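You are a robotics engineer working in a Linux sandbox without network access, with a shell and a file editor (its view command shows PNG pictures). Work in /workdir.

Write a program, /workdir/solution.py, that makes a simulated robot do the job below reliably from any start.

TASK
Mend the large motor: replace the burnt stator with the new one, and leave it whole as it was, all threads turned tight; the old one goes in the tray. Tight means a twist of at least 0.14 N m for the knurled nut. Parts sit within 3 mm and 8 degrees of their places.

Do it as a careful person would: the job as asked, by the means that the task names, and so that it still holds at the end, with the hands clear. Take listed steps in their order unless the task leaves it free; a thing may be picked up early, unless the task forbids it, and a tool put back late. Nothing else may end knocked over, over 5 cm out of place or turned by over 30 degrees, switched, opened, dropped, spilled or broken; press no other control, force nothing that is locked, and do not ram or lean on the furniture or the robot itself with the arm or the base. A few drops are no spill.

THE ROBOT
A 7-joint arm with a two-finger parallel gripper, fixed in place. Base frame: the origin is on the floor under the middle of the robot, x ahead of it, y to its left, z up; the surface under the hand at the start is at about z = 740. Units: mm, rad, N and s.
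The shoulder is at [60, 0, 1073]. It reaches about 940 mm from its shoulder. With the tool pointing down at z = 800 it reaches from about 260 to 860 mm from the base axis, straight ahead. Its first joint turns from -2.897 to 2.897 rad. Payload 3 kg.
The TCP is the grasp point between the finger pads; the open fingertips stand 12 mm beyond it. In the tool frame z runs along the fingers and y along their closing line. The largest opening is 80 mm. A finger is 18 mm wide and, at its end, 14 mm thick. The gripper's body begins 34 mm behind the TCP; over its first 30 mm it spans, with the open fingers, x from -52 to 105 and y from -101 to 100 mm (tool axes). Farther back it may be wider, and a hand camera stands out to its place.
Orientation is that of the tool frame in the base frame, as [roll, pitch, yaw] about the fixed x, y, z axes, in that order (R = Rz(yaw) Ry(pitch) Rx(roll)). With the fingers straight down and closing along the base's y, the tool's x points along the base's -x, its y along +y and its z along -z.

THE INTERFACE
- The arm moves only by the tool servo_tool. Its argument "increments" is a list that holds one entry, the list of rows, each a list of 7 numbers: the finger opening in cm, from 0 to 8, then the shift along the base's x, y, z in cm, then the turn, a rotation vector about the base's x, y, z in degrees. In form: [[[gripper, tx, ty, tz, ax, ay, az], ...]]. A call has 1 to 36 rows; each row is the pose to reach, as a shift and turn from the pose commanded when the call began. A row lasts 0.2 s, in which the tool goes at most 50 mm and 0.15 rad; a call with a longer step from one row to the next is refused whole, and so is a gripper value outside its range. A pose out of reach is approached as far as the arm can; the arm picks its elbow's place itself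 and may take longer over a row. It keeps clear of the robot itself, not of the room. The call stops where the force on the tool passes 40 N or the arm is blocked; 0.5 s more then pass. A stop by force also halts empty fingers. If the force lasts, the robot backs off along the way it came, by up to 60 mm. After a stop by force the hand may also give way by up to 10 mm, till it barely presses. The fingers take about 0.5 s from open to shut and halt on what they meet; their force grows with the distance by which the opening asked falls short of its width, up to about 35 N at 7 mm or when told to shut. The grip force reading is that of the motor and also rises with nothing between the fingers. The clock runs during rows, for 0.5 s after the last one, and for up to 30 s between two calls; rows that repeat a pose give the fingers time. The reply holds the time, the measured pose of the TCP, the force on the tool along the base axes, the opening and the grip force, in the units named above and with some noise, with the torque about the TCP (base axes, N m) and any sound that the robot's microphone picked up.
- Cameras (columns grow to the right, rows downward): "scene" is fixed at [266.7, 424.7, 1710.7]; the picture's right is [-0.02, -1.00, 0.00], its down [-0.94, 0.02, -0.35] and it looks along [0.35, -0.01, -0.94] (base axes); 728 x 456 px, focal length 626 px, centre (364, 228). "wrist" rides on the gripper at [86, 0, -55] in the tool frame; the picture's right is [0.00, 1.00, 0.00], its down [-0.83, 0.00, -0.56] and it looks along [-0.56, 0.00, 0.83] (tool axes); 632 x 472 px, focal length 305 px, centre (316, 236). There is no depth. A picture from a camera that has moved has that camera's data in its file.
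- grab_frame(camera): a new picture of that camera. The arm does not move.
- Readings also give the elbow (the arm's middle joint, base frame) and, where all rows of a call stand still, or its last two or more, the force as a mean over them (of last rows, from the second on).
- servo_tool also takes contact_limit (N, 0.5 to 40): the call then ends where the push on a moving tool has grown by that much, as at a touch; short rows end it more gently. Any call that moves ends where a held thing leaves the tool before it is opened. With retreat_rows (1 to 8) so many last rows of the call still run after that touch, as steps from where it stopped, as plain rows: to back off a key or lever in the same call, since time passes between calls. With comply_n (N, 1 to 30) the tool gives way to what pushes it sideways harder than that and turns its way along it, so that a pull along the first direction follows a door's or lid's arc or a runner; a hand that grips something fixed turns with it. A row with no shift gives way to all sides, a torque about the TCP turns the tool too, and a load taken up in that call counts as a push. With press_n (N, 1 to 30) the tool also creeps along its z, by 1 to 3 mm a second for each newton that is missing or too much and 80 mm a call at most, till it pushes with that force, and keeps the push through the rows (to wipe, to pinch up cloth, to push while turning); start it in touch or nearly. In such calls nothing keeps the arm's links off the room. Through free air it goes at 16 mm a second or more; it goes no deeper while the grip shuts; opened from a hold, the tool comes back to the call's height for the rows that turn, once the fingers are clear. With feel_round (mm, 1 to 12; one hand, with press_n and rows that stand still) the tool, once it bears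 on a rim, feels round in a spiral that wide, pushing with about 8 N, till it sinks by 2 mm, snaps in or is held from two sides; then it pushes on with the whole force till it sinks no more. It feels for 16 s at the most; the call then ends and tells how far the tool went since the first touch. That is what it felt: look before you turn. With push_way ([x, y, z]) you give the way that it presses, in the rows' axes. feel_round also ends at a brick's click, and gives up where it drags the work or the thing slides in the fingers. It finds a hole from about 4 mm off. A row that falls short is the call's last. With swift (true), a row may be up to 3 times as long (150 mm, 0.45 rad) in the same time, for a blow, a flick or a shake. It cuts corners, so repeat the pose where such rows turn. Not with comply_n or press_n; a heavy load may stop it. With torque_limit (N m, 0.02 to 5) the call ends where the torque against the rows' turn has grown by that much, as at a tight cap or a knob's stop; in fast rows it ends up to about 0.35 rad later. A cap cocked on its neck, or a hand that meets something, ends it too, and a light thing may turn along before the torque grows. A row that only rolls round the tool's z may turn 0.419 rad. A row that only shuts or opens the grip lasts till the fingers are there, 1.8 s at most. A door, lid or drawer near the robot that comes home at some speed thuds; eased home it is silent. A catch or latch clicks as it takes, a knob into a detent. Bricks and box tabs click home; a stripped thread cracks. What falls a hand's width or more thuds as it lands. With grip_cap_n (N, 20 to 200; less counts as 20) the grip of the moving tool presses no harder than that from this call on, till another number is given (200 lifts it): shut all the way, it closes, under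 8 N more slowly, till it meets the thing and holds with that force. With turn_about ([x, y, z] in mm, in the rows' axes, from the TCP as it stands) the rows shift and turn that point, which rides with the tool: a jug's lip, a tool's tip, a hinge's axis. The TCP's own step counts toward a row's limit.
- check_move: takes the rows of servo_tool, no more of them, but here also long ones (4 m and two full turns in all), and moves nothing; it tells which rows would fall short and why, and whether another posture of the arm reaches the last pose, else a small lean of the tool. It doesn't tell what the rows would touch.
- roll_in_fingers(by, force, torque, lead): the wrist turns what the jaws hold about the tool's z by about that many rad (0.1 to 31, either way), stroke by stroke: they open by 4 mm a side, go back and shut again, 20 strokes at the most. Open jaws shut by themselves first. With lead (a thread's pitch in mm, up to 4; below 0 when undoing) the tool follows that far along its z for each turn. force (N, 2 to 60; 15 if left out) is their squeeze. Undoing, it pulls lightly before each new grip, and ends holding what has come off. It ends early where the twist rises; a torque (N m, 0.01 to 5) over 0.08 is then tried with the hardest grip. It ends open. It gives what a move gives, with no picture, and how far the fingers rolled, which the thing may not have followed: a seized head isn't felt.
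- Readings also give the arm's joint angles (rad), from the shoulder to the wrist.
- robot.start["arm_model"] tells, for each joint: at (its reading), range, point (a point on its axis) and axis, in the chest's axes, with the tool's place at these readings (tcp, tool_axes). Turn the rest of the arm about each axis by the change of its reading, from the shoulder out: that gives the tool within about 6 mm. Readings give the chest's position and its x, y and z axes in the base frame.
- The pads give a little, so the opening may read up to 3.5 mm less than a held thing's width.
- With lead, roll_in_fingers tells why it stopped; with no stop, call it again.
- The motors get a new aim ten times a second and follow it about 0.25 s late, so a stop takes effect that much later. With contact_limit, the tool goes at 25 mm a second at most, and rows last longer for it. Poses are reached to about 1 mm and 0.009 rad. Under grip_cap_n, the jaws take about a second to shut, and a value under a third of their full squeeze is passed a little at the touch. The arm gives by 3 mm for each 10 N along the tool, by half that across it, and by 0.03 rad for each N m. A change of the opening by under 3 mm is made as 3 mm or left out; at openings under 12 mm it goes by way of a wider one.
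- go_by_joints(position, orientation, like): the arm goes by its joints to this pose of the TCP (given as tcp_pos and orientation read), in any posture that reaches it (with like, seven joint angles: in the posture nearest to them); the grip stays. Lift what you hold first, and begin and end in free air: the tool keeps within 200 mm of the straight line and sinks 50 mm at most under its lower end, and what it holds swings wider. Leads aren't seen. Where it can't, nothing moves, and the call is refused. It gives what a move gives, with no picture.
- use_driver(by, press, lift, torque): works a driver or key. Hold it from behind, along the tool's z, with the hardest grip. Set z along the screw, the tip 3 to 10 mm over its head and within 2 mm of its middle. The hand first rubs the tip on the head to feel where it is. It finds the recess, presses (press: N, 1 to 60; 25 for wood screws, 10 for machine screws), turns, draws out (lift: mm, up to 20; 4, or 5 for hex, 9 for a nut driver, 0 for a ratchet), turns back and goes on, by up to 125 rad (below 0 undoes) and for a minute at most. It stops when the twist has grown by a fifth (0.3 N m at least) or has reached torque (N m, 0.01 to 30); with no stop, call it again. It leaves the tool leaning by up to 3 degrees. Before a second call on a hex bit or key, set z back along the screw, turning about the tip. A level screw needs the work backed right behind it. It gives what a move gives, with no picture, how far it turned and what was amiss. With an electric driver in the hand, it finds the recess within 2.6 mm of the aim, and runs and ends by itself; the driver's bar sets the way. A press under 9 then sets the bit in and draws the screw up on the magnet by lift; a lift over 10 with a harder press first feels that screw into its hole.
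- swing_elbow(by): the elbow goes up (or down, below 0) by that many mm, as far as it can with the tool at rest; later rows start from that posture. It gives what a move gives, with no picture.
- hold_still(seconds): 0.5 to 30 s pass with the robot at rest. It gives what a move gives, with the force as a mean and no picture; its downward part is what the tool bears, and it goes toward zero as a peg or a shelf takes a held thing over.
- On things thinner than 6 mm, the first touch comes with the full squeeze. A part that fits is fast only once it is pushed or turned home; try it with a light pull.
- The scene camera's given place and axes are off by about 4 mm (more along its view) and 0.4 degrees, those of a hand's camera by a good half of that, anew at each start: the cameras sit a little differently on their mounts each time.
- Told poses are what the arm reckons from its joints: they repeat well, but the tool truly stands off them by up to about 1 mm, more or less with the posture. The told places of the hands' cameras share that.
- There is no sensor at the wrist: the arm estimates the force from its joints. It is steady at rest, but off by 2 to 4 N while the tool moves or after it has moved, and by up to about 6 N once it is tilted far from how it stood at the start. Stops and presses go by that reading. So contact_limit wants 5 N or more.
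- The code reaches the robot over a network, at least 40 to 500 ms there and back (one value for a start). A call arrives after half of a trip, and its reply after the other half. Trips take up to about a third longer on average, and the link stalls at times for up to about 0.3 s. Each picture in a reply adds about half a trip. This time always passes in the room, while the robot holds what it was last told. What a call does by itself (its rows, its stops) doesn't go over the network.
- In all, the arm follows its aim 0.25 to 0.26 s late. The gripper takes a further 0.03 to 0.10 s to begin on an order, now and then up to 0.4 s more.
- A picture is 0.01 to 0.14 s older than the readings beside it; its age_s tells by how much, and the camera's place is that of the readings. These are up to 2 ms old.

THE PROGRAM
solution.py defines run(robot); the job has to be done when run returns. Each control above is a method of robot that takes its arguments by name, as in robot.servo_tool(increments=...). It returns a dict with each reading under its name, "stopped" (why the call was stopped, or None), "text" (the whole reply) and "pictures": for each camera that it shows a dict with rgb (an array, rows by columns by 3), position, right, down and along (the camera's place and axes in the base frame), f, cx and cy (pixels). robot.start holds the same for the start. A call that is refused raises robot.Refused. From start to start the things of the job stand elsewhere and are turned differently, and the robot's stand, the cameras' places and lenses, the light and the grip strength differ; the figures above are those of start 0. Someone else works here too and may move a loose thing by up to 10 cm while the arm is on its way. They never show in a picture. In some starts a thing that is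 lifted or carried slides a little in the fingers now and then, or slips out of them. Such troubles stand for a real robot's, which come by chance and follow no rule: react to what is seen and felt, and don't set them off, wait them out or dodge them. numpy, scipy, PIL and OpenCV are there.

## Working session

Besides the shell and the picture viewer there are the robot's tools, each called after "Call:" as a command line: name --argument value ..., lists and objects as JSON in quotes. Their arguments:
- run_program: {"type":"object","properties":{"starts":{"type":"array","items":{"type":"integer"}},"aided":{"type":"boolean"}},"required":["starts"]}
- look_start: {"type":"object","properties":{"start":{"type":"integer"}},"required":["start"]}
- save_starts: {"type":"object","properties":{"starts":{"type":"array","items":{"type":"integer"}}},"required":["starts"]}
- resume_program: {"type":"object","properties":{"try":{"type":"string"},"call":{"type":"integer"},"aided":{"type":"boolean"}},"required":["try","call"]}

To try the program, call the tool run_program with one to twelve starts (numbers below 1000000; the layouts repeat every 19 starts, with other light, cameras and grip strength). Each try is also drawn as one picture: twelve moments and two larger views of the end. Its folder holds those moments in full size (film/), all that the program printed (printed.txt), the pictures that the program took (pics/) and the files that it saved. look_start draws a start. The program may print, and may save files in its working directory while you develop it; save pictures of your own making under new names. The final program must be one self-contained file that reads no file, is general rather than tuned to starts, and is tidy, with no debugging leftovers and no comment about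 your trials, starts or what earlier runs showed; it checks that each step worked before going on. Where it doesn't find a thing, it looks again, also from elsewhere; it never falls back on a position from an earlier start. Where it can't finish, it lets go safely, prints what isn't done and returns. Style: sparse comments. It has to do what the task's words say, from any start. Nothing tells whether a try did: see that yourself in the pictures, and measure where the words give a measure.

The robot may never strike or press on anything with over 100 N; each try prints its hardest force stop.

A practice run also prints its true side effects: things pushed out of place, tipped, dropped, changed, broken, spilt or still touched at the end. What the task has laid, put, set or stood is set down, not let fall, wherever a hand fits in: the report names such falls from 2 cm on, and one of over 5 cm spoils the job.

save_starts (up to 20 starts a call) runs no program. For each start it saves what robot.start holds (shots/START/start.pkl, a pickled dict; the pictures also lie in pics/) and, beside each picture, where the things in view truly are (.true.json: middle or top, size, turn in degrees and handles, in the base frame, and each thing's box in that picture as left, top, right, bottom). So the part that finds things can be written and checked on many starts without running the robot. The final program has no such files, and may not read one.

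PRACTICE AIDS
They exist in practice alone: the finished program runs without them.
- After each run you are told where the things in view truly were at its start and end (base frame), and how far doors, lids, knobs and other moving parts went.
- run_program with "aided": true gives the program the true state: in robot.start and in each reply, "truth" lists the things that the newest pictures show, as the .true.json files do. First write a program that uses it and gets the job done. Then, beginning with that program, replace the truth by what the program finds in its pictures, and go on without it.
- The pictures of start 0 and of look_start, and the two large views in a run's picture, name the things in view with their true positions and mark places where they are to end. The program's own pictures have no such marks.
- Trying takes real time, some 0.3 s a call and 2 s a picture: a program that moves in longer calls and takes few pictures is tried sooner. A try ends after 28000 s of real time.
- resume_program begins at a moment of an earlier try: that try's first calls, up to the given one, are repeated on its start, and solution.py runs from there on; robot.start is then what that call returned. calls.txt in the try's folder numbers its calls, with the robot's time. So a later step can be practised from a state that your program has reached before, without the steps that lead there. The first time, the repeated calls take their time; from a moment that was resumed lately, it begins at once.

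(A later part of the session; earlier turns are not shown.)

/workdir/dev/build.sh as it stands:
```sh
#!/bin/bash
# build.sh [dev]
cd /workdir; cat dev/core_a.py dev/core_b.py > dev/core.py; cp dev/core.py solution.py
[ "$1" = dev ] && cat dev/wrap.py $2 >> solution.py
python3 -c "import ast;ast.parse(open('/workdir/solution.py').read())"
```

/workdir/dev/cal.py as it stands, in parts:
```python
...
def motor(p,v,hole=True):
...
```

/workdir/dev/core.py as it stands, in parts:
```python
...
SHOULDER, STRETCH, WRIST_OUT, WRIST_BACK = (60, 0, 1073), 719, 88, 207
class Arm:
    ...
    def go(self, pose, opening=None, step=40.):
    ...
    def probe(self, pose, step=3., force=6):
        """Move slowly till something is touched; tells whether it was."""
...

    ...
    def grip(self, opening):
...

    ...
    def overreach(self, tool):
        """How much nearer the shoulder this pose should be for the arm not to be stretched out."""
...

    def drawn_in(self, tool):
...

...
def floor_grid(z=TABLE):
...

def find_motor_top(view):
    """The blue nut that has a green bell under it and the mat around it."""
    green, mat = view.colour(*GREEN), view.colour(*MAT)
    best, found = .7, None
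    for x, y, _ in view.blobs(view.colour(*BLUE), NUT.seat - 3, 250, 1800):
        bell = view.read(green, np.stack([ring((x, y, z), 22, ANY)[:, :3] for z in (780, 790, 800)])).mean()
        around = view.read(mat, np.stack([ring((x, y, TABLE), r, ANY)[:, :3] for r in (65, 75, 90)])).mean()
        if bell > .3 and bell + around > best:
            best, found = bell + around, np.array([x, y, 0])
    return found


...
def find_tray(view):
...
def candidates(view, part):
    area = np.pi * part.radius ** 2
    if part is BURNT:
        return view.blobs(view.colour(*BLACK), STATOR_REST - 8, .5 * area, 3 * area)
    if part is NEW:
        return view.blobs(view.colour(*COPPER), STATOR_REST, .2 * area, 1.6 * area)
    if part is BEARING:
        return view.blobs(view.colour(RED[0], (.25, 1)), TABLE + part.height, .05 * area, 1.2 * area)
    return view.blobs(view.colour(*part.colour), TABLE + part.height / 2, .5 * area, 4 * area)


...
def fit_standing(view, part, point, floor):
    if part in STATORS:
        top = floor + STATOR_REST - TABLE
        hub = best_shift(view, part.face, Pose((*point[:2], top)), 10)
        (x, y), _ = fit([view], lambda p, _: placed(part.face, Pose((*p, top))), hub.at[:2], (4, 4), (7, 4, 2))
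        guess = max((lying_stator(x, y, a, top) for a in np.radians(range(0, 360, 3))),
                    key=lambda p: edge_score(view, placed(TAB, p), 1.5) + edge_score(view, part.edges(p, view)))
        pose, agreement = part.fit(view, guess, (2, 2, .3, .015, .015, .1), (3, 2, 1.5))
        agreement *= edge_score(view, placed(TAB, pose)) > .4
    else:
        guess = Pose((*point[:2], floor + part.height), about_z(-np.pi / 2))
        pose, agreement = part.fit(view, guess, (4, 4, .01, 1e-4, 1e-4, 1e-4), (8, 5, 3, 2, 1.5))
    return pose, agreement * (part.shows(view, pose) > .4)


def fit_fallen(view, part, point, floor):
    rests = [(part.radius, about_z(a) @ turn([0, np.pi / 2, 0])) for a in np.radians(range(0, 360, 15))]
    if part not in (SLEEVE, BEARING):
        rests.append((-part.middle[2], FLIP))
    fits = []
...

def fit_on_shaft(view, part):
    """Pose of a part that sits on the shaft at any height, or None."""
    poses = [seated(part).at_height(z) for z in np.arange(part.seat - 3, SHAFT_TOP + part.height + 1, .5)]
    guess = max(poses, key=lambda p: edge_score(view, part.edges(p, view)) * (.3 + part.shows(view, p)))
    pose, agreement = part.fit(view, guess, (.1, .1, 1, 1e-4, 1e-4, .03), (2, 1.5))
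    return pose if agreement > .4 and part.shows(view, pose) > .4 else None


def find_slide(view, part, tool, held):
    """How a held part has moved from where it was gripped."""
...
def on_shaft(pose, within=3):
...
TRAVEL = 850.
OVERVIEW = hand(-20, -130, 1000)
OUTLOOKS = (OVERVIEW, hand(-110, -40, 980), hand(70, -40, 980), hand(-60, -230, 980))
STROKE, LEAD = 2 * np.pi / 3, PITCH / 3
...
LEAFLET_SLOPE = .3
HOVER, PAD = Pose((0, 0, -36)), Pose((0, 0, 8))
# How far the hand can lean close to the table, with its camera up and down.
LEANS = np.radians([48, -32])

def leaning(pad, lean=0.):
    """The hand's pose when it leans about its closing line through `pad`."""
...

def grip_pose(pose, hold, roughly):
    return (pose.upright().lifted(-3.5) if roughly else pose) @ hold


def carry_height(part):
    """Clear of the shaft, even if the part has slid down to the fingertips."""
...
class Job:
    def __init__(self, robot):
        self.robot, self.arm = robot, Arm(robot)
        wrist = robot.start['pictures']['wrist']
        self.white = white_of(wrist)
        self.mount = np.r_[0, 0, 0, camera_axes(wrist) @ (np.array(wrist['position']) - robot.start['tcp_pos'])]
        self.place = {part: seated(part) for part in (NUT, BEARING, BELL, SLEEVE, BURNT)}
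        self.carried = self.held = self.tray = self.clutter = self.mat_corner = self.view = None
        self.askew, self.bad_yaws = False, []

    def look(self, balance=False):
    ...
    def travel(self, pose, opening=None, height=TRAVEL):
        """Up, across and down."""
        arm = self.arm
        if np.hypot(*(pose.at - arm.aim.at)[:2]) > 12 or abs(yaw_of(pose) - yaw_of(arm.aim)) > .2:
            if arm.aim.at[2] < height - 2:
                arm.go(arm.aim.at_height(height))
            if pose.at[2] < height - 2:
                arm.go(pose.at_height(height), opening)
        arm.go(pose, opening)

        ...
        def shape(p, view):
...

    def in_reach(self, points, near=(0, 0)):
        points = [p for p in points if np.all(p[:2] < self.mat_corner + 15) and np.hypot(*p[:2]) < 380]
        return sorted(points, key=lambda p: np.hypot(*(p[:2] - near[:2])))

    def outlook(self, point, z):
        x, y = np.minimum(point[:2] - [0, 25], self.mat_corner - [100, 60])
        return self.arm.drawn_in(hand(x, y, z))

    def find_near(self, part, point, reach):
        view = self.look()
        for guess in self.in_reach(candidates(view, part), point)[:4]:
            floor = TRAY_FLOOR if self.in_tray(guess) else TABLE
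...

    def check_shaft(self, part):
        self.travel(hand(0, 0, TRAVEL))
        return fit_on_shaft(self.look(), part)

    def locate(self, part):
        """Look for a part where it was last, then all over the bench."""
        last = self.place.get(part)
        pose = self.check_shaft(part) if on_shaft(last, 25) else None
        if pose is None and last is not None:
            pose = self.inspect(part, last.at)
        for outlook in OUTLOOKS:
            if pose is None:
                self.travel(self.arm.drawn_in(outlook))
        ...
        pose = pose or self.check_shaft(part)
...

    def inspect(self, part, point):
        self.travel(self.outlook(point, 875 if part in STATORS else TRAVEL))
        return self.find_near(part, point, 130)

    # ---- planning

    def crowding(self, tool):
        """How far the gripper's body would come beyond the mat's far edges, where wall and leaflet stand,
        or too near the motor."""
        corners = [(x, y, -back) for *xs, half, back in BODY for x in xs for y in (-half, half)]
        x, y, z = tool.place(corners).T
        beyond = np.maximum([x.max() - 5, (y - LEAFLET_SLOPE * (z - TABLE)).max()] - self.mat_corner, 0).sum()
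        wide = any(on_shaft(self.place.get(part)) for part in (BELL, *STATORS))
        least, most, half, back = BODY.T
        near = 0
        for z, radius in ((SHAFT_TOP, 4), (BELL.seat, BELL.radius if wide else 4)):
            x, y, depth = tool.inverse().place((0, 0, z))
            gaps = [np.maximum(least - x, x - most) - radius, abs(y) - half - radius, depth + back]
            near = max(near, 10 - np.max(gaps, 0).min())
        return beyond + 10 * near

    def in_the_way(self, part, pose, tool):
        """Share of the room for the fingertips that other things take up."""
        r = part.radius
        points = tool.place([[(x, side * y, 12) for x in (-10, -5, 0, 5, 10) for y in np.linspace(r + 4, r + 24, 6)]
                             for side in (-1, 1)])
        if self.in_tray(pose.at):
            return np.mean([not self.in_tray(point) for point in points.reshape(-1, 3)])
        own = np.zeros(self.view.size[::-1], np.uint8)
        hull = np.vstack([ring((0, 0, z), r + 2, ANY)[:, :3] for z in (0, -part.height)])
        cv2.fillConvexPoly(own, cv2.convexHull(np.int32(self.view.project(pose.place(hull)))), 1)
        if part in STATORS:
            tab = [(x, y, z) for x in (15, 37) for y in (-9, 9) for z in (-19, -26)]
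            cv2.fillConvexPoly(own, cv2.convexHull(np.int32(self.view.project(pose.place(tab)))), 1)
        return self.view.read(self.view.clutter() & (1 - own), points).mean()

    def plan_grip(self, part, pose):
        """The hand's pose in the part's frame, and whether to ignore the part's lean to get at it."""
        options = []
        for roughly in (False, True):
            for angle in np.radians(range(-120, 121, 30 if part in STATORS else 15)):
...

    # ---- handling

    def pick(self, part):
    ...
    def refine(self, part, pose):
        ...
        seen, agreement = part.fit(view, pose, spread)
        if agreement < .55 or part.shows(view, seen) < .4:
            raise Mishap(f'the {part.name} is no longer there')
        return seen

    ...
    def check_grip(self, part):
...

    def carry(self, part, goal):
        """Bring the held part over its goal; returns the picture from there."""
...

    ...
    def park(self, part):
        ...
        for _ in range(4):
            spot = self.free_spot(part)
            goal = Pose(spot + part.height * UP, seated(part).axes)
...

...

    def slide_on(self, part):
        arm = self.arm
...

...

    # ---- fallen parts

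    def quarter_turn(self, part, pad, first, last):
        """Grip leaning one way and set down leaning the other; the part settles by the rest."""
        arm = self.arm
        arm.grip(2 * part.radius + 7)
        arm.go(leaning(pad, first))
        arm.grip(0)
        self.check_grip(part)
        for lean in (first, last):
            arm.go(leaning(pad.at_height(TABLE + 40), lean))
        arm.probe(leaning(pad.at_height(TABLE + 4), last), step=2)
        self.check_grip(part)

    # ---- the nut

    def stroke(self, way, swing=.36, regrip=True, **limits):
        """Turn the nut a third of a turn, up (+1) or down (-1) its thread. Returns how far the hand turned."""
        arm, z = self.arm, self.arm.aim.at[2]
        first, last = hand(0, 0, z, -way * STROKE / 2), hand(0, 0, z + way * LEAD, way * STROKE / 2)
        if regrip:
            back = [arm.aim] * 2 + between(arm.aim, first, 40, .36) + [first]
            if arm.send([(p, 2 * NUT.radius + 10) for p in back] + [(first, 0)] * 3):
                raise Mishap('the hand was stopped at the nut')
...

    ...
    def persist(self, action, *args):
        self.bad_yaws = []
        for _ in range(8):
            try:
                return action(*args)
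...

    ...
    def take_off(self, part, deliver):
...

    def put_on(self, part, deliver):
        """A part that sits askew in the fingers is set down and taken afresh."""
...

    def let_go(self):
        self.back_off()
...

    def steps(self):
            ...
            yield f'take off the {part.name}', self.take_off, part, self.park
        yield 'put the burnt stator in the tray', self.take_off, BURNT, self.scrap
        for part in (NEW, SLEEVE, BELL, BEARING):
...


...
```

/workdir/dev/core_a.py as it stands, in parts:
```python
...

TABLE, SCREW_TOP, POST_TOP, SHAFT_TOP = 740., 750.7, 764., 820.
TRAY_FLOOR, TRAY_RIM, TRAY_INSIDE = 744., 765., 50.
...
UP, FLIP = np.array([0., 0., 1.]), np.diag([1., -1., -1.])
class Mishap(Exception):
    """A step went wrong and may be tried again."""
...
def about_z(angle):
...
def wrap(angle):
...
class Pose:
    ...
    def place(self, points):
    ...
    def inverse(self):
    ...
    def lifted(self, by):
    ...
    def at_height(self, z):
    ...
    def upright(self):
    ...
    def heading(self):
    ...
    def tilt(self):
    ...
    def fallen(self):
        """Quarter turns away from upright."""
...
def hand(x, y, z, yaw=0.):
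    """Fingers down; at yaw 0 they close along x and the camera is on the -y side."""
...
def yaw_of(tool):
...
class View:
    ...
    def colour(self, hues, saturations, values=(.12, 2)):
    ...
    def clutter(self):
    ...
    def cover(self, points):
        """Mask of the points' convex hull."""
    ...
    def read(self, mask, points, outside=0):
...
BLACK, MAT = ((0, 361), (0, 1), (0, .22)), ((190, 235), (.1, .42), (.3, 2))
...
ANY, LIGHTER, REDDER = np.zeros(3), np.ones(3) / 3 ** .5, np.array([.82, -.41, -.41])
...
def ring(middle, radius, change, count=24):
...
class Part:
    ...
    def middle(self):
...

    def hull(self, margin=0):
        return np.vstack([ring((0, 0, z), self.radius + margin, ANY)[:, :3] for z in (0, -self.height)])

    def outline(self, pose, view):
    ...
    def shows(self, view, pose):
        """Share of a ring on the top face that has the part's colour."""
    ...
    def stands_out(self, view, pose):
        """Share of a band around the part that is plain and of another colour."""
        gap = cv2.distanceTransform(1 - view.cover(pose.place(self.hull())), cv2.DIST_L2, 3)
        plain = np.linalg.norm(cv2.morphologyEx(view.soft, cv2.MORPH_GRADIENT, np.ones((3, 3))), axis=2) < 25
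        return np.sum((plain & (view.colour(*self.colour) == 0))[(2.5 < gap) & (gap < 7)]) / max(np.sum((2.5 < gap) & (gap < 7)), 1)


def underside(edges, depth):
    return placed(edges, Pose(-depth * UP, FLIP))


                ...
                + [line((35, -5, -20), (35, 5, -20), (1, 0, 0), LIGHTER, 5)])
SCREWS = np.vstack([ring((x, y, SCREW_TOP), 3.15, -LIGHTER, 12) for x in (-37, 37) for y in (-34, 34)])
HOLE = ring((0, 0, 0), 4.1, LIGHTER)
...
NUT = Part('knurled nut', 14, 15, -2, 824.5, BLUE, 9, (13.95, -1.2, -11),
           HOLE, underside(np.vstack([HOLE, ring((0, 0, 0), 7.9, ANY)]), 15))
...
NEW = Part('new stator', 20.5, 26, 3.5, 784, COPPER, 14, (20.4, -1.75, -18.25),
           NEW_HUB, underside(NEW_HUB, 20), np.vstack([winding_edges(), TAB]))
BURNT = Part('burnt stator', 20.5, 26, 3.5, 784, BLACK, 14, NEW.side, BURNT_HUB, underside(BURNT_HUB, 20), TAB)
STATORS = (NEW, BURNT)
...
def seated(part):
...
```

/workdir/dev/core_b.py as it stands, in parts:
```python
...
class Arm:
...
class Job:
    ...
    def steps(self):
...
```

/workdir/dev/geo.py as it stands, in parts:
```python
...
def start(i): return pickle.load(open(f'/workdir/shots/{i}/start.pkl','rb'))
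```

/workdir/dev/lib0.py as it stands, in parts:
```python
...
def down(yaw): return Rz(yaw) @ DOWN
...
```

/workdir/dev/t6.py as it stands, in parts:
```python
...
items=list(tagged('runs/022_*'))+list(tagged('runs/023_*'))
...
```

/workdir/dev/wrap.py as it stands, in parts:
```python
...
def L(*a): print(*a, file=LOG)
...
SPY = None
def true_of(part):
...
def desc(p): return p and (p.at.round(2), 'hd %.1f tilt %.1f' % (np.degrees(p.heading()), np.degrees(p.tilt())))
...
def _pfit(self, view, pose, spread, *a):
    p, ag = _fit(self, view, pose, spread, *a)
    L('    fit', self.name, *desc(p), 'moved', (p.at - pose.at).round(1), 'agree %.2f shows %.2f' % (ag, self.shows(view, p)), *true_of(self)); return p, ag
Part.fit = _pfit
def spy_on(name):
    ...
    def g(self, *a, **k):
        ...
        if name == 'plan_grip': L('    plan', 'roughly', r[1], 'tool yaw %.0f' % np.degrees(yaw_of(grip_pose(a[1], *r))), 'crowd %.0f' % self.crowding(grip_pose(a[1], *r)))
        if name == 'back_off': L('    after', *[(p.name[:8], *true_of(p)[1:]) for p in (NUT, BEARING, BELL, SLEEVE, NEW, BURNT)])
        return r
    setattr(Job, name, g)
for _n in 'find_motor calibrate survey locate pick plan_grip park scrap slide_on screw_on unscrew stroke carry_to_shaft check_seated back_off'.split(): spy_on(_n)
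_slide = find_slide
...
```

View /tmp/m.png

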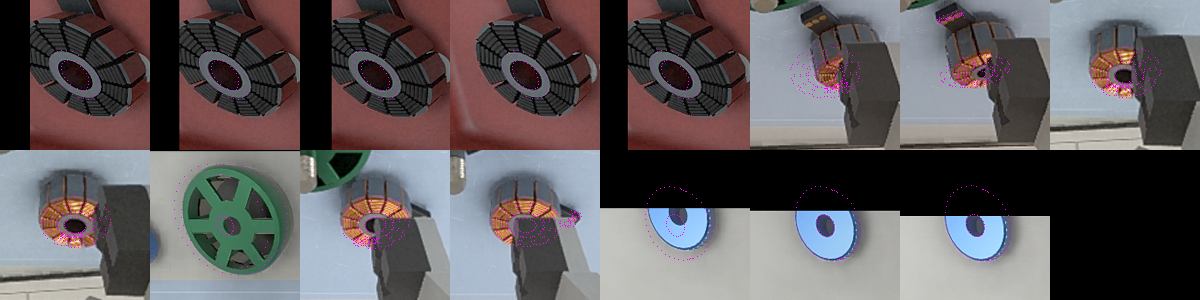

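```bash
cd /workdir; python3 - <<'EOF'
def sub(s,old,new,count=1):
    assert s.count(old)>=1,old
    return s.replace(old,new,count)
def between(s,start,end,new):
    i=s.index(start); j=s.index(end,i); return s[:i]+new+s[j:]
a=open('dev/core_a.py').read()
a=between(a,'''        gap = cv2.distanceTransform(1 - view.cover''','''

def underside''','''        gap = cv2.distanceTransform(1 - view.cover(pose.place(self.hull())), cv2.DIST_L2, 3)
        band = (2.5 < gap) & (gap < 7)
        plain = np.linalg.norm(cv2.morphologyEx(view.soft, cv2.MORPH_GRADIENT, np.ones((3, 3))), axis=2) < 25
        return np.sum(band & plain & (view.colour(*self.colour) == 0)) / max(band.sum(), 1)
''')
a=sub(a,'''    def hull(self, margin=0):
        return np.vstack([ring((0, 0, z), self.radius + margin, ANY)[:, :3] for z in (0, -self.height)])
''','''    def hull(self, margin=0):
        return np.vstack([ring((0, 0, z), self.radius + margin, ANY)[:, :3] for z in (0, -self.height)])
''')
a=sub(a,"TABLE, SCREW_TOP, POST_TOP, SHAFT_TOP = 740., 750.7, 764., 820.","TABLE, PLATE_TOP, SCREW_TOP, POST_TOP, SHAFT_TOP = 740., 746., 750.7, 764., 820.")
a=sub(a,"SCREWS = np.vstack","TAB_POINTS = np.array([(x, y, z) for x in (16, 23, 28, 34) for y in (-6, -2, 2, 6) for z in (-21, -25)], float)\nSCREWS = np.vstack")
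open('dev/core_a.py','w').write(a)

b=open('dev/core_b.py').read()
b=between(b,"    if part is NEW:\n        ends =","def fit_on_shaft",'''    if part in STATORS:
        ends = [Pose(), Pose(2 * part.middle, FLIP)] if pose.fallen() == 1 else [Pose()]
        body = view.cover(pose.place(part.hull() * [1, 1, .75]))
        dark = cv2.GaussianBlur(np.float32(view.colour(*BLACK[:2], (0, .3)) > body), (0, 0), 2)
        pose = max((pose @ end @ Pose(axes=about_z(a)) for end in ends for a in np.radians(range(0, 360, 5))),
                   key=lambda p: view.read(dark, p.place(TAB_POINTS)).sum())
    return pose, agreement


def fit_loose(view, part, point, floor):
    """Pose of a part that rests near this point, whichever way up, or None."""
    (standing, agreement), (fallen, rival) = (way(view, part, point, floor) for way in (fit_standing, fit_fallen))
    if agreement > max(.6, rival - .1) and part.stands_out(view, standing) > .5:
        return standing
    return fallen if rival * part.stands_out(view, fallen) > .68 else None


''')
b=sub(b,'''OUTLOOKS = (OVERVIEW, hand(-110, -40, 980), hand(70, -40, 980), hand(-60, -230, 980))''',
'''FRONT_VIEW = hand(-130, -240, 1000)
OUTLOOKS = (OVERVIEW, FRONT_VIEW, hand(-110, -40, 980), hand(70, -40, 980))''')
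b=sub(b,'''def grip_pose(pose, hold, roughly):''','''def holds_for(part, pose):
    """Possible poses of the hand in the part's frame, each with how awkward it is."""
    if not pose.fallen():
        return [(Pose(part.grip * UP, about_z(a) @ FLIP), abs(a))
                for a in np.radians(range(-120, 121, 30 if part in STATORS else 15))]
    x, y, _ = pose.axes @ rising_side(pose.fallen())
    angles = range(0, 360, 180 if pose.fallen() == 1 or part in STATORS else 15)
    pads = [Pose(pose.place(part.middle) + UP, about_z(np.arctan2(y, x) + a) @ FLIP) for a in np.radians(angles)]
    return [(pose.inverse() @ leaning(pad), 0) for pad in pads]


def rising_side(quarters):
    """What goes up when a fallen part is turned: its top if it lies on its side, else a stator's tab."""
    return UP if quarters == 1 else np.array([1., 0., 0.])


def grip_pose(pose, hold, roughly):''')
b=sub(b,"self.askew, self.bad_yaws = False, []","self.askew, self.attempt, self.bad_yaws = False, 0, []")
b=between(b,"    def in_reach(","    def check_shaft",'''    def in_reach(self, points, near=(0, 0)):
        points = [p for p in points if np.all(p[:2] < self.mat_corner + 15) and np.hypot(*p[:2]) < 400]
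        return sorted(points, key=lambda p: np.hypot(*(p[:2] - near[:2])))

    def in_tray(self, point):
        return self.tray is not None and np.abs(self.tray.inverse().place(point)[:2]).max() < TRAY_INSIDE

    def floor(self, point):
        return TRAY_FLOOR if self.in_tray(point) else PLATE_TOP if np.abs(point[:2]).max() < 42 else TABLE

''')
b=between(b,"    def locate(","    # ---- planning",'''    def inspect(self, part, point):
        """A close look, from another side at each attempt."""
        tool = hand(*point[:2], 875 if part in STATORS else TRAVEL, (0, .9, -.9)[self.attempt % 3]) @ Pose((25, 0, 0))
        tool.at[:2] = np.minimum(tool.at[:2], self.mat_corner - [100, 60])
        self.travel(self.arm.drawn_in(tool))
        view = self.look()
        near = [p for p in self.in_reach(candidates(view, part), point) if np.hypot(*(p - point)[:2]) < 130]
        for guess in near[:4] + [np.r_[point[:2], TABLE + part.radius]]:
            pose = fit_loose(view, part, guess, self.floor(guess))
            if pose is not None:
                return pose
        return None

    def search(self, part, near):
        """Patches of the part's colour are inspected; those where the bench was bare before come first."""
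        tried = []
        for outlook in OUTLOOKS:
            self.travel(self.arm.drawn_in(outlook))
            points = [p for p in self.in_reach(candidates(self.look(), part), near)
                      if all(np.hypot(*(p - other)[:2]) > 25 for other in tried)]
            for point in sorted(points, key=lambda p: self.clutter[cell(p)])[:3]:
                pose = self.inspect(part, point)
                if pose is not None:
                    return pose
                tried.append(point)
        return None

    def locate(self, part):
        """Look for a part where it was last, then all over the bench."""
        last = self.place.get(part)
        pose = self.check_shaft(part) if on_shaft(last, 25) else None
        if pose is None and last is not None:
            pose = self.inspect(part, last.at)
        pose = pose or self.search(part, (last or Pose()).at) or self.check_shaft(part)
        if pose is None:
            raise Mishap(f'the {part.name} was not found')
        self.place[part] = pose
        return pose

''')
b=sub(b,'''def find_motor_top(view):''','''def cell(point):
    grid = floor_grid()
    return tuple(np.clip((point - grid[0, 0])[1::-1] // 2, 0, np.array(grid.shape[:2]) - 1).astype(int))


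def clear_spot(taken, near, room):
    """The place nearest to `near` that has so much room around it."""
    grid = floor_grid()
    lack = np.maximum(room - 2 * cv2.distanceTransform(1 - taken, cv2.DIST_L2, 5), 0)
    cost = np.linalg.norm(grid[..., :2] - near, axis=2) + 20 * lack
    return grid[np.unravel_index(np.argmin(cost), cost.shape)]


def find_motor_top(view):''')
b=between(b,"        own = np.zeros(self.view.size","    # ---- handling",'''        own = self.view.cover(pose.place(part.hull(2)))
        if part in STATORS:
            own |= self.view.cover(pose.place(TAB_POINTS * [1.1, 1.5, 1]))
        return self.view.read(self.view.clutter() & (1 - own), points).mean()

    def plan_grip(self, part, pose):
        """The hand's pose in the part's frame, and whether to ignore a stator's lean to get at it."""
        options = []
        for roughly in (False, True)[:2 if part in STATORS and not pose.fallen() else 1]:
            for hold, awkward in holds_for(part, pose):
                tool = grip_pose(pose, hold, roughly)
                yaw = yaw_of(tool)
                cost = (4 * abs(yaw) + 4 * awkward + 100 * max(abs(yaw) - 2.1, 0) + 30 * roughly
                        + sum(40 * (abs(yaw - bad) < .4) for bad in self.bad_yaws))
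                if not on_shaft(pose):
                    cost += (self.crowding(tool) + 150 * self.in_the_way(part, pose, tool)
                             + 10 * self.arm.overreach(tool @ HOVER))
                options.append((cost, hold, roughly))
        return min(options, key=lambda option: option[0])[1:]

    def parking_spot(self, part):
        """The nearest clear place in front of the motor."""
        grid, taken = floor_grid(), self.clutter.copy()
        for other, pose in self.place.items():
            if other is not part:
                taken[np.linalg.norm(grid[..., :2] - pose.at[:2], axis=2) < other.radius] = 1
        return clear_spot(taken, (grid[..., 1] < -100) & (grid[..., 0] < self.mat_corner[0] - 115), (-20, -100), part.radius + 36)

''')
b=sub(b,'''def clear_spot(taken, near, room):
    """The place nearest to `near` that has so much room around it."""
    grid = floor_grid()
    lack = np.maximum(room - 2 * cv2.distanceTransform(1 - taken, cv2.DIST_L2, 5), 0)
    cost = np.linalg.norm(grid[..., :2] - near, axis=2) + 20 * lack
''','''def clear_spot(taken, near, room, limits):
    """The place nearest to `near` that has so much room around it; x and y stay under their limits."""
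    grid = floor_grid()
    lack = np.maximum(room - 2 * cv2.distanceTransform(1 - taken, cv2.DIST_L2, 5), 0)
    cost = np.linalg.norm(grid[..., :2] - near, axis=2) + 20 * lack
    cost[np.any(grid[..., :2] > limits, 2)] = np.inf
''')
b=sub(b,"clear_spot(taken, (grid[..., 1] < -100) & (grid[..., 0] < self.mat_corner[0] - 115), (-20, -100), part.radius + 36)","clear_spot(taken, (-20, -100), part.radius + 36, (self.mat_corner[0] - 115, -100))")
b=sub(b,'''        if agreement < .55 or part.shows(view, seen) < .4:
''','''        if agreement < .5 or not pose.fallen() and part.shows(view, seen) < .4:
            self.bad_yaws.append(yaw_of(self.arm.aim))
''')
b=between(b,"    def carry(self","    def slide_on",'''    def carry(self, part, tool):
        """Bring the held part over this pose of the hand; returns the picture from there."""
        self.travel(tool.at_height(carry_height(part)), height=carry_height(part))
        self.check_grip(part)
        return self.look()

    def carry_to_shaft(self, part, home):
        view = self.carry(part, home)
        shift = find_slide(view, part, self.arm.tool, self.held)
        if np.hypot(*shift.at[:2]) > 2 or abs(shift.at[2]) > 3 or max(shift.tilt(), abs(shift.heading())) > .07:
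            raise Mishap(f'the {part.name} has slid in the fingers')

    def release(self, part, gap=16):
        arm = self.arm
        self.check_grip(part)
        self.place[part] = arm.tool @ self.held
        arm.grip(2 * part.radius + gap)
        self.carried = None
        arm.go(arm.aim.at_height(TRAVEL), step=25)

    def resting(self, part, point, yaw):
        """The hand's pose that rests the held part on this point."""
        return hand(*point, yaw).lifted(self.held.place(part.hull())[:, 2].max())

    def touch_down(self, part, tool):
        self.arm.go(tool.lifted(25), step=25)
        if not self.arm.probe(tool.lifted(-9)) or self.arm.tool.at[2] > tool.at[2] + 14:
            raise Mishap(f'the {part.name} did not come to rest where it should')

    def quarters(self):
        """How many quarter turns the held part is from upright."""
        return (Pose(axes=FLIP) @ self.held).fallen()

    def park(self, part):
        grid = floor_grid()
        yaw = 0 if self.quarters() else yaw_of(seated(part) @ self.held.inverse())
        for _ in range(4):
            spot = self.parking_spot(part)
            tool = self.resting(part, spot, yaw)
            view = self.carry(part, tool)
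            offset = grid - spot
            below = (np.linalg.norm(offset, axis=2) < part.radius + 22) & (offset @ tool.axes[:, 0] > -8)
            blocked = view.read(view.clutter(), grid) & below
            if blocked.sum() < 6:
                self.touch_down(part, tool)
                self.release(part)
                return
            self.clutter |= cv2.dilate(blocked, np.ones((15, 15), np.uint8))
        raise Mishap(f'there is no room for the {part.name}')

    def scrap(self, part):
        for outlook in (None, *OUTLOOKS):
            if self.tray is None and outlook:
                self.travel(self.arm.drawn_in(outlook))
                self.tray = find_tray(self.look())
            if self.tray is None:
                continue
            tool = min((self.resting(part, self.tray.place((x, y, 0)), yaw)
                        for x in (-6, 0, 6) for y in (-6, 0, 6) for yaw in np.radians(range(-120, 121, 10))),
                       key=lambda t: self.crowding(t) + 10 * self.arm.overreach(t) + 4 * abs(yaw_of(t))
                       + np.hypot(*(t.at - self.tray.at)[:2]))
            before, self.tray = self.tray, find_tray(self.carry(part, tool))
            if self.tray is not None and np.linalg.norm(self.tray.at - before.at) < 6:
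                self.touch_down(part, tool)
                self.release(part, gap=8)
                if not any(self.in_tray(point) for point in candidates(self.look(), part)):
                    raise Mishap(f'the {part.name} is not seen in the tray')
                return
        raise Mishap('the tray was not found')

''')
b=sub(b,'''        arm = self.arm
        home = self.carry_to_shaft(part, seated(part))
''','''        arm, home = self.arm, seated(part) @ self.held.inverse()
        self.carry_to_shaft(part, home)
''')
b=sub(b,'''        arm = self.arm
        home = self.carry_to_shaft(NUT, hand(0, 0, NUT.seat + NUT.grip, STROKE / 2) @ self.held)
''','''        arm, home = self.arm, hand(0, 0, NUT.seat + NUT.grip, STROKE / 2)
        self.carry_to_shaft(NUT, home)
''')
b=sub(b,'''    # ---- fallen parts

''','''    # ---- fallen parts

    def stand_up(self, part):
        """Tumble the held part upright where the hand has room to lean."""
        self.travel(FRONT_VIEW)
        view = self.look()
        taken = cv2.morphologyEx(view.read(view.clutter(), floor_grid(), outside=1), cv2.MORPH_OPEN, np.ones((3, 3)))
        spot = clear_spot(taken, (-200, -200), 120, (-100, -150))
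        x, y, _ = spot - self.arm.frame.inverse().place(SHOULDER)
        tool = self.resting(part, spot, np.arctan2(y, x) - .5)
        self.carry(part, tool)
        self.touch_down(part, tool)
        way = -np.sign((self.held.axes @ rising_side(self.quarters()))[0])
        leans = LEANS if way > 0 else LEANS[::-1]
        pad = tool @ PAD
        if self.quarters() == 2:
            depth = -part.middle[2]
            self.quarter_turn(part, pad.at_height(TABLE + max(depth, PAD_CLEAR)), *leans)
            pad = pad @ Pose((way * (.17 * part.radius - max(PAD_CLEAR - depth, 0)), 0, 0))
        self.quarter_turn(part, pad.at_height(TABLE + max(part.radius, PAD_CLEAR)), *leans)
        self.release(part, gap=12)

''')
b=sub(b,'''HOVER, PAD = Pose((0, 0, -36)), Pose((0, 0, 8))
# How far the hand can lean close to the table, with its camera up and down.
LEANS = np.radians([48, -32])''','''HOVER, PAD = Pose((0, 0, -36)), Pose((0, 0, 8))
# How far the hand can lean, with its camera up and down, while the pads are this close to the table.
LEANS, PAD_CLEAR = np.radians([48, -32]), 11''')
b=sub(b,"        for _ in range(8):\n            try:","        for self.attempt in range(9):\n            try:")
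b=between(b,"    def put_on(","    def let_go",'''    def discard(self):
        """A stator that has dropped into the tray is left there if it can't be set down afresh."""
        if self.carried or self.attempt < 4 or not self.in_tray(self.locate(BURNT).at):
            self.take_off(BURNT, self.scrap)

    def put_on(self, part, deliver):
        """A part that has fallen over or sits askew in the fingers is set down and taken afresh."""
        for _ in range(4):
            if not self.carried:
                self.pick(part)
            if self.quarters():
                self.stand_up(part)
            elif self.askew:
                self.park(part)
            else:
                return deliver(part)
        raise Mishap(f'the {part.name} could not be taken upright')

''')
b=sub(b,"'put the burnt stator in the tray', self.take_off, BURNT, self.scrap","'put the burnt stator in the tray', self.discard")
b=b.replace('self.free_spot','self.parking_spot')
open('dev/core_b.py','w').write(b)
w=open('dev/wrap.py').read()
w=sub(w,"check_seated back_off'","check_seated back_off stand_up search inspect quarter_turn'")
w=sub(w,"        if name == 'back_off'","        if name == 'inspect': L('    found', desc(r), r and r.fallen(), *true_of(a[0]))\n        if name in ('stand_up', 'quarter_turn'): L('    now', *true_of(a[0]))\n        if name == 'back_off'")
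w=sub(w,"    L('    fit', self.name","    if not (pose.fallen() and a): L('    fit', self.name")
w=sub(w,"*true_of(self)); return p, ag","*true_of(self))\n    return p, ag")
open('dev/wrap.py','w').write(w)
EOF
dev/build.sh dev; python3 -m pyflakes dev/core.py 2>&1 | head; grep -n "outlook(\|find_near\|set_down" dev/core.py; python3 dev/t6.py | grep "stat\|MISS\|WRONG"
```

```text
python3.13: No module named pyflakes
v007 motor be inve cand 0.48 0.64 2 MISS [ 2.5 -1.7] dir 17  1.0s
v012 motor be side cand 0.00 0.54 1 MISS [-3.8  0.9] dir 90  1.0s
v008 new stat inve cand 0.00 0.78 2 ok [ 6.7 -0.6] dir -179 [-1. -0.  0.] 0.7s
v009 new stat inve cand 0.52 0.94 2 ok [ 6.7 -0.4] dir 179 [-1.  0.  0.] 0.7s
v010 new stat inve cand 0.00 0.86 2 ok [ 6.7 -0.8] dir -179 [-1. -0.  0.] 0.6s
v011 new stat inve cand 0.00 0.86 2 ok [ 7.  -0.5] dir 179 [-1.  0.  0.] 0.7s
v012 new stat inve cand 0.00 0.92 2 ok [ 6.9 -0.8] dir -177 [-1. -0.  0.] 0.7s
v013 new stat upri cand 0.94 0.69 2 ok   [ 0.3 -0.9  0. ] 0.7s
v014 new stat upri cand 0.92 0.76 1 ok   [ 0.7 -0.7  0.1] 0.7s
v015 new stat upri cand 0.94 0.80 1 ok   [ 0.2 -0.  -1. ] 0.7s
v016 new stat upri cand 0.96 0.73 2 ok   [ 0.1 -1.   0. ] 0.7s
v017 new stat upri cand 0.96 0.72 1 ok   [ 1.  -0.2  0.2] 0.7s
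v018 new stat side cand 0.00 0.60 1 MISS [-2.3  6.4] dir 166 [-0.2 -1.   0.2] 0.7s
v019 new stat side cand 0.00 0.90 1 ok [-0.7  5.7] dir 164 [-0.3 -1.   0. ] 0.7s
v020 new stat side cand 0.00 0.91 1 ok [-1.   6.9] dir 165 [-0.3 -0.9  0.3] 0.7s
v021 new stat side cand 0.00 0.84 1 ok [-2.2  7.3] dir 165 [-0.3 -0.9  0.3] 0.7s
v022 new stat side cand 0.00 0.68 1 MISS [-0.9  7.2] dir 163 [-0.3 -1.   0.1] 0.7s
```

```bash
cd /workdir; python3 - <<'EOF'
b=open('dev/core_b.py').read()
old='''    x, y, _ = pose.axes @ rising_side(pose.fallen())
    angles = range(0, 360, 180 if pose.fallen() == 1 or part in STATORS else 15)
    pads = [Pose(pose.place(part.middle) + UP, about_z(np.arctan2(y, x) + a) @ FLIP) for a in np.radians(angles)]
'''
new='''    on_side = pose.fallen() == 1
    x, y, _ = pose.axes @ rising_side(pose.fallen())
    pads = [Pose(pose.place(part.middle * (.7 if on_side else 1)) + UP, about_z(np.arctan2(y, x) + a) @ FLIP)
            for a in np.radians(range(0, 360, 180 if on_side or part in STATORS else 15))]
'''
assert old in b; open('dev/core_b.py','w').write(b.replace(old,new))
EOF
cat > dev/chaos.py <<'EOF'

# drop test: opens the fingers at random moments of a carry
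import random
_send = Arm.send
DROPS = {}
def _csend(self, steps, **limits):
    j = SPY.job; part = j and j.carried
    if not hasattr(SPY, 'rng') or not isinstance(SPY.rng, random.Random): SPY.rng = random.Random(int(SPY.start['pictures']['wrist']['rgb'].sum()) + SEED)
    moving = np.linalg.norm(steps[-1][0].at - self.aim.at) > 30 and self.aim.tilt() < .3 and self.opening == 0 and max(steps[-1][0].at[2], self.aim.at[2]) < 900
    if part and moving and DROPS.get(part, 0) < MOST and SPY.rng.random() < CHANCE:
        k = SPY.rng.randrange(len(steps)); DROPS[part] = DROPS.get(part, 0) + 1
        L('@drop', part.name, steps[k][0].at)
        _send(self, [(p, o if i < k - 1 else 2 * part.radius + 5) for i, (p, o) in enumerate(steps[:k + 1])], **limits)
        _send(self, [(self.aim, 2 * part.radius + 5)] * 4 + [(self.aim, 0)] * 3)
        raise Mishap('test drop')
    return _send(self, steps, **limits)
Arm.send = _csend
SEED, MOST, CHANCE = 1, 1, .3
EOF
dev/build.sh dev dev/chaos.py
```

```text
(no output)
```

Call:
run_program --starts '[7,16,11,4]' --aided true

```text
start 7: the program ran to its end; ended at 494 s after 260 calls; force stops 1, the hardest at 40 N; side effects: mr burnt was dropped, not set down; picture: runs/024_start7/film.png
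truly, at the start (base frame, mm): new stator middle [693.0, -9.0, 752.0], turned -45.0 degrees; motor bell middle [572.0, -163.0, 783.0], turned -90.0 degrees; ball bearing middle [572.0, -163.0, 804.0], turned -90.0 degrees; knurled nut middle [572.0, -163.0, 817.0], turned -90.0 degrees; burnt stator middle [565.0, -163.0, 771.0], turned -90.0 degrees; scrap top [616.0, -286.0, 744.0], turned -109.0 degrees; yellow plug middle [516.0, 72.0, 745.0], turned -90.0 degrees; yellow plug middle [516.0, 112.0, 745.0], turned -90.0 degrees; charging lead middle [619.0, 72.0, 743.0]; yellow plug middle [516.0, 152.0, 745.0], turned -90.0 degrees; charging lead middle [619.0, 112.0, 743.0]; charging lead middle [619.0, 152.0, 743.0]; yellow plug middle [722.0, 72.0, 745.0], turned -90.0 degrees; yellow plug middle [722.0, 112.0, 745.0], turned -90.0 degrees; yellow plug middle [722.0, 152.0, 745.0], turned -90.0 degrees
truly, at the end (base frame, mm): new stator middle [693.0, -9.0, 752.0], turned -45.0 degrees; spacer sleeve middle [459.0, -88.0, 746.0], turned -85.0 degrees; motor bell middle [460.0, -215.0, 757.0], turned -91.0 degrees; ball bearing middle [414.0, -131.0, 744.0], turned -90.0 degrees; knurled nut middle [472.0, -143.0, 747.0], turned -66.0 degrees; burnt stator middle [646.0, -309.0, 757.0], turned -61.0 degrees; scrap top [622.0, -289.0, 744.0], turned -109.0 degrees; yellow plug middle [516.0, 72.0, 745.0], turned -90.0 degrees; yellow plug middle [516.0, 112.0, 745.0], turned -90.0 degrees; yellow plug middle [516.0, 152.0, 745.0], turned -90.0 degrees; charging lead middle [619.0, 72.0, 743.0]; charging lead middle [619.0, 112.0, 743.0]
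Trying again: test drop.
Trying again: test drop.
Trying again: test drop.
Trying again: test drop.
Trying again: test drop.
Trying again: the arm stopped on its way (out of reach).
Trying again: the arm stopped on its way (stopped in row 8: the arm was blocked; the commanded pose is now the measured one).
Trying again: the arm stopped on its way (stopped in row 3: the arm was blocked; the commanded pose is now the measured one).
Trying again: the arm stopped on its way (stopped in row 6: the arm was blocked (forearm on something outside); the commanded pose is now the measured one).
Trying again: the arm stopped on its way (out of reach).
Trying again: the burnt stator was not found.
Trying again: the arm stopped on its way (out of reach).
Trying again: the arm stopped on its way (out of reach).
Stopped, as a step kept going wrong. Not done: put the burnt stator in the tray; fit the new stator; fit the spacer sleeve; fit the motor bell; fit the ball bearing; screw the nut on tight; take the hand clear
clock 494.1

start 16: the program ran to its end; ended at 526 s after 311 calls; force stops 0; side effects: none; picture: runs/024_start16/film.png
truly, at the start (base frame, mm): new stator middle [548.0, 484.0, 752.0], turned 31.0 degrees; motor bell middle [484.0, 395.0, 783.0], turned -45.0 degrees; knurled nut middle [484.0, 395.0, 817.0], turned -45.0 degrees; burnt stator middle [479.0, 390.0, 771.0], turned -45.0 degrees; scrap top [587.0, 330.0, 744.0], turned -15.0 degrees
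truly, at the end (base frame, mm): new stator middle [548.0, 484.0, 752.0], turned 31.0 degrees; ball bearing middle [350.0, 371.0, 744.0], turned -45.0 degrees; knurled nut middle [399.0, 338.0, 747.0], turned -98.0 degrees; burnt stator middle [615.0, 343.0, 756.0], turned -65.0 degrees; scrap top [587.0, 330.0, 744.0], turned -15.0 degrees; tray middle [587.0, 330.0, 752.0], turned -15.0 degrees; yellow plug middle [279.0, 522.0, 745.0], turned -45.0 degrees; charging lead middle [351.0, 595.0, 743.0]; motor leaflet middle [668.0, 682.0, 873.0], turned -46.0 degrees; yellow plug middle [424.0, 668.0, 745.0], turned -45.0 degrees; yellow plug middle [250.0, 550.0, 745.0], turned -45.0 degrees; charging lead middle [323.0, 623.0, 743.0]; yellow plug middle [396.0, 696.0, 745.0], turned -45.0 degrees; yellow plug middle [222.0, 578.0, 745.0], turned -45.0 degrees; charging lead middle [295.0, 651.0, 743.0]; yellow plug middle [368.0, 724.0, 745.0], turned -45.0 degrees
Trying again: test drop.
Trying again: test drop.
Trying again: test drop.
Trying again: test drop.
Trying again: the burnt stator was not found.
Trying again: the burnt stator was not found.
Trying again: the burnt stator was not found.
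Trying again: the burnt stator was not found.
Trying again: the burnt stator was not found.
Trying again: the burnt stator was not found.
Trying again: the arm stopped on its way (stopped in row 12: the arm was blocked (forearm on something outside); the commanded pose is now the measured one).
Trying again: the burnt stator was not found.
Stopped, as a step kept going wrong. Not done: put the burnt stator in the tray; fit the new stator; fit the spacer sleeve; fit the motor bell; fit the ball bearing; screw the nut on tight; take the hand clear
clock 525.9

start 11: the program ran to its end; ended at 357 s after 211 calls; force stops 0; side effects: mr bell on the floor; picture: runs/024_start11/film.png
truly, at the start (base frame, mm): new stator middle [522.0, 406.0, 752.0], turned -17.0 degrees; motor bell middle [661.0, 431.0, 783.0], turned -45.0 degrees; ball bearing middle [661.0, 431.0, 804.0], turned -45.0 degrees; knurled nut middle [661.0, 431.0, 817.0], turned -45.0 degrees; burnt stator middle [656.0, 425.0, 771.0], turned -45.0 degrees; scrap top [775.0, 367.0, 744.0], turned -19.0 degrees
truly, at the end (base frame, mm): new stator middle [522.0, 406.0, 752.0], turned -17.0 degrees; spacer sleeve middle [661.0, 431.0, 790.0], turned -45.0 degrees; ball bearing middle [533.0, 332.0, 744.0], turned -45.0 degrees; knurled nut middle [579.0, 371.0, 747.0], turned 1.0 degrees; burnt stator middle [656.0, 426.0, 771.0], turned -45.0 degrees; scrap top [775.0, 367.0, 744.0], turned -19.0 degrees; tray middle [775.0, 367.0, 752.0], turned -19.0 degrees; yellow plug middle [455.0, 557.0, 745.0], turned -45.0 degrees; charging lead middle [528.0, 630.0, 743.0]; motor leaflet middle [848.0, 693.0, 873.0], turned -44.0 degrees; yellow plug middle [601.0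, 703.0, 745.0], turned -45.0 degrees; yellow plug middle [427.0, 585.0, 745.0], turned -45.0 degrees; charging lead middle [500.0, 658.0, 743.0]; yellow plug middle [573.0, 731.0, 745.0], turned -45.0 degrees; yellow plug middle [399.0, 614.0, 745.0], turned -45.0 degrees; charging lead middle [472.0, 687.0, 743.0]
Trying again: test drop.
Trying again: the motor bell was not found.
Trying again: the motor bell was not found.
Trying again: the motor bell was not found.
Trying again: the motor bell was not found.
Trying again: the motor bell was not found.
Trying again: the motor bell was not found.
Trying again: the motor bell was not found.
Trying again: the motor bell was not found.
Stopped, as a step kept going wrong. Not done: take off the motor bell; take off the spacer sleeve; put the burnt stator in the tray; fit the new stator; fit the spacer sleeve; fit the motor bell; fit the ball bearing; screw the nut on tight; take the hand clear
clock 356.9

start 4: the program ran to its end; ended at 384 s after 206 calls; force stops 0; side effects: pressed on wally+ with the arm or base; picture: runs/024_start4/film.png
truly, at the start (base frame, mm): new stator middle [201.0, 750.0, 752.0], turned 16.0 degrees; motor bell middle [213.0, 572.0, 783.0], turned 0.0 degrees; ball bearing middle [213.0, 572.0, 804.0], turned 0.0 degrees; knurled nut middle [213.0, 572.0, 817.0], turned 0.0 degrees; burnt stator middle [213.0, 565.0, 771.0], turned 0.0 degrees; scrap top [322.0, 469.0, 744.0], turned 15.0 degrees; tray middle [322.0, 469.0, 752.0], turned 15.0 degrees
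truly, at the end (base frame, mm): new stator middle [201.0, 750.0, 752.0], turned 16.0 degrees; spacer sleeve middle [172.0, 408.0, 746.0], turned 0.0 degrees; motor bell middle [121.0, 455.0, 757.0], turned 0.0 degrees; ball bearing middle [227.0, 423.0, 744.0], turned 1.0 degrees; knurled nut middle [192.0, 472.0, 747.0], turned 45.0 degrees; burnt stator middle [323.0, 481.0, 756.0], turned 0.0 degrees; scrap top [322.0, 469.0, 744.0], turned 15.0 degrees; tray middle [322.0, 469.0, 752.0], turned 15.0 degrees; yellow plug middle [-22.0, 516.0, 745.0], turned 0.0 degrees; yellow plug middle [-62.0, 516.0, 745.0], turned 0.0 degrees; charging lead middle [-22.0, 619.0, 743.0]; charging lead middle [-62.0, 619.0, 743.0]; yellow plug middle [-102.0, 516.0, 745.0], turned 0.0 degrees; yellow plug middle [-22.0, 722.0, 745.0], turned 0.0 degrees; charging lead middle [-102.0, 619.0, 743.0]
Trying again: test drop.
Trying again: test drop.
Trying again: test drop.
Trying again: test drop.
Trying again: test drop.
Trying again: the arm stopped on its way (out of reach).
Trying again: the arm stopped on its way (stopped in row 13: the arm was blocked; the commanded pose is now the measured one).
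Trying again: the arm stopped on its way (stopped in row 3: the arm was blocked (forearm on something outside); the commanded pose is now the measured one).
Trying again: the arm stopped on its way (stopped in row 3: the arm was blocked (forearm on something outside); the commanded pose is now the measured one).
Trying again: the arm stopped on its way (stopped in row 2: the arm was blocked (forearm on something outside); the commanded pose is now the measured one).
Trying again: the arm stopped on its way (stopped in row 2: the arm was blocked (forearm on something outside); the commanded pose is now the measured one).
Trying again: the arm stopped on its way (stopped in row 3: the arm was blocked (forearm on something outside); the commanded pose is now the measured one).
Trying again: the arm stopped on its way (stopped in row 2: the arm was blocked (forearm on something outside); the commanded pose is now the measured one).
Stopped, as a step kept going wrong. Not done: put the burnt stator in the tray; fit the new stator; fit the spacer sleeve; fit the motor bell; fit the ball bearing; screw the nut on tight; take the hand clear
clock 384.0
```

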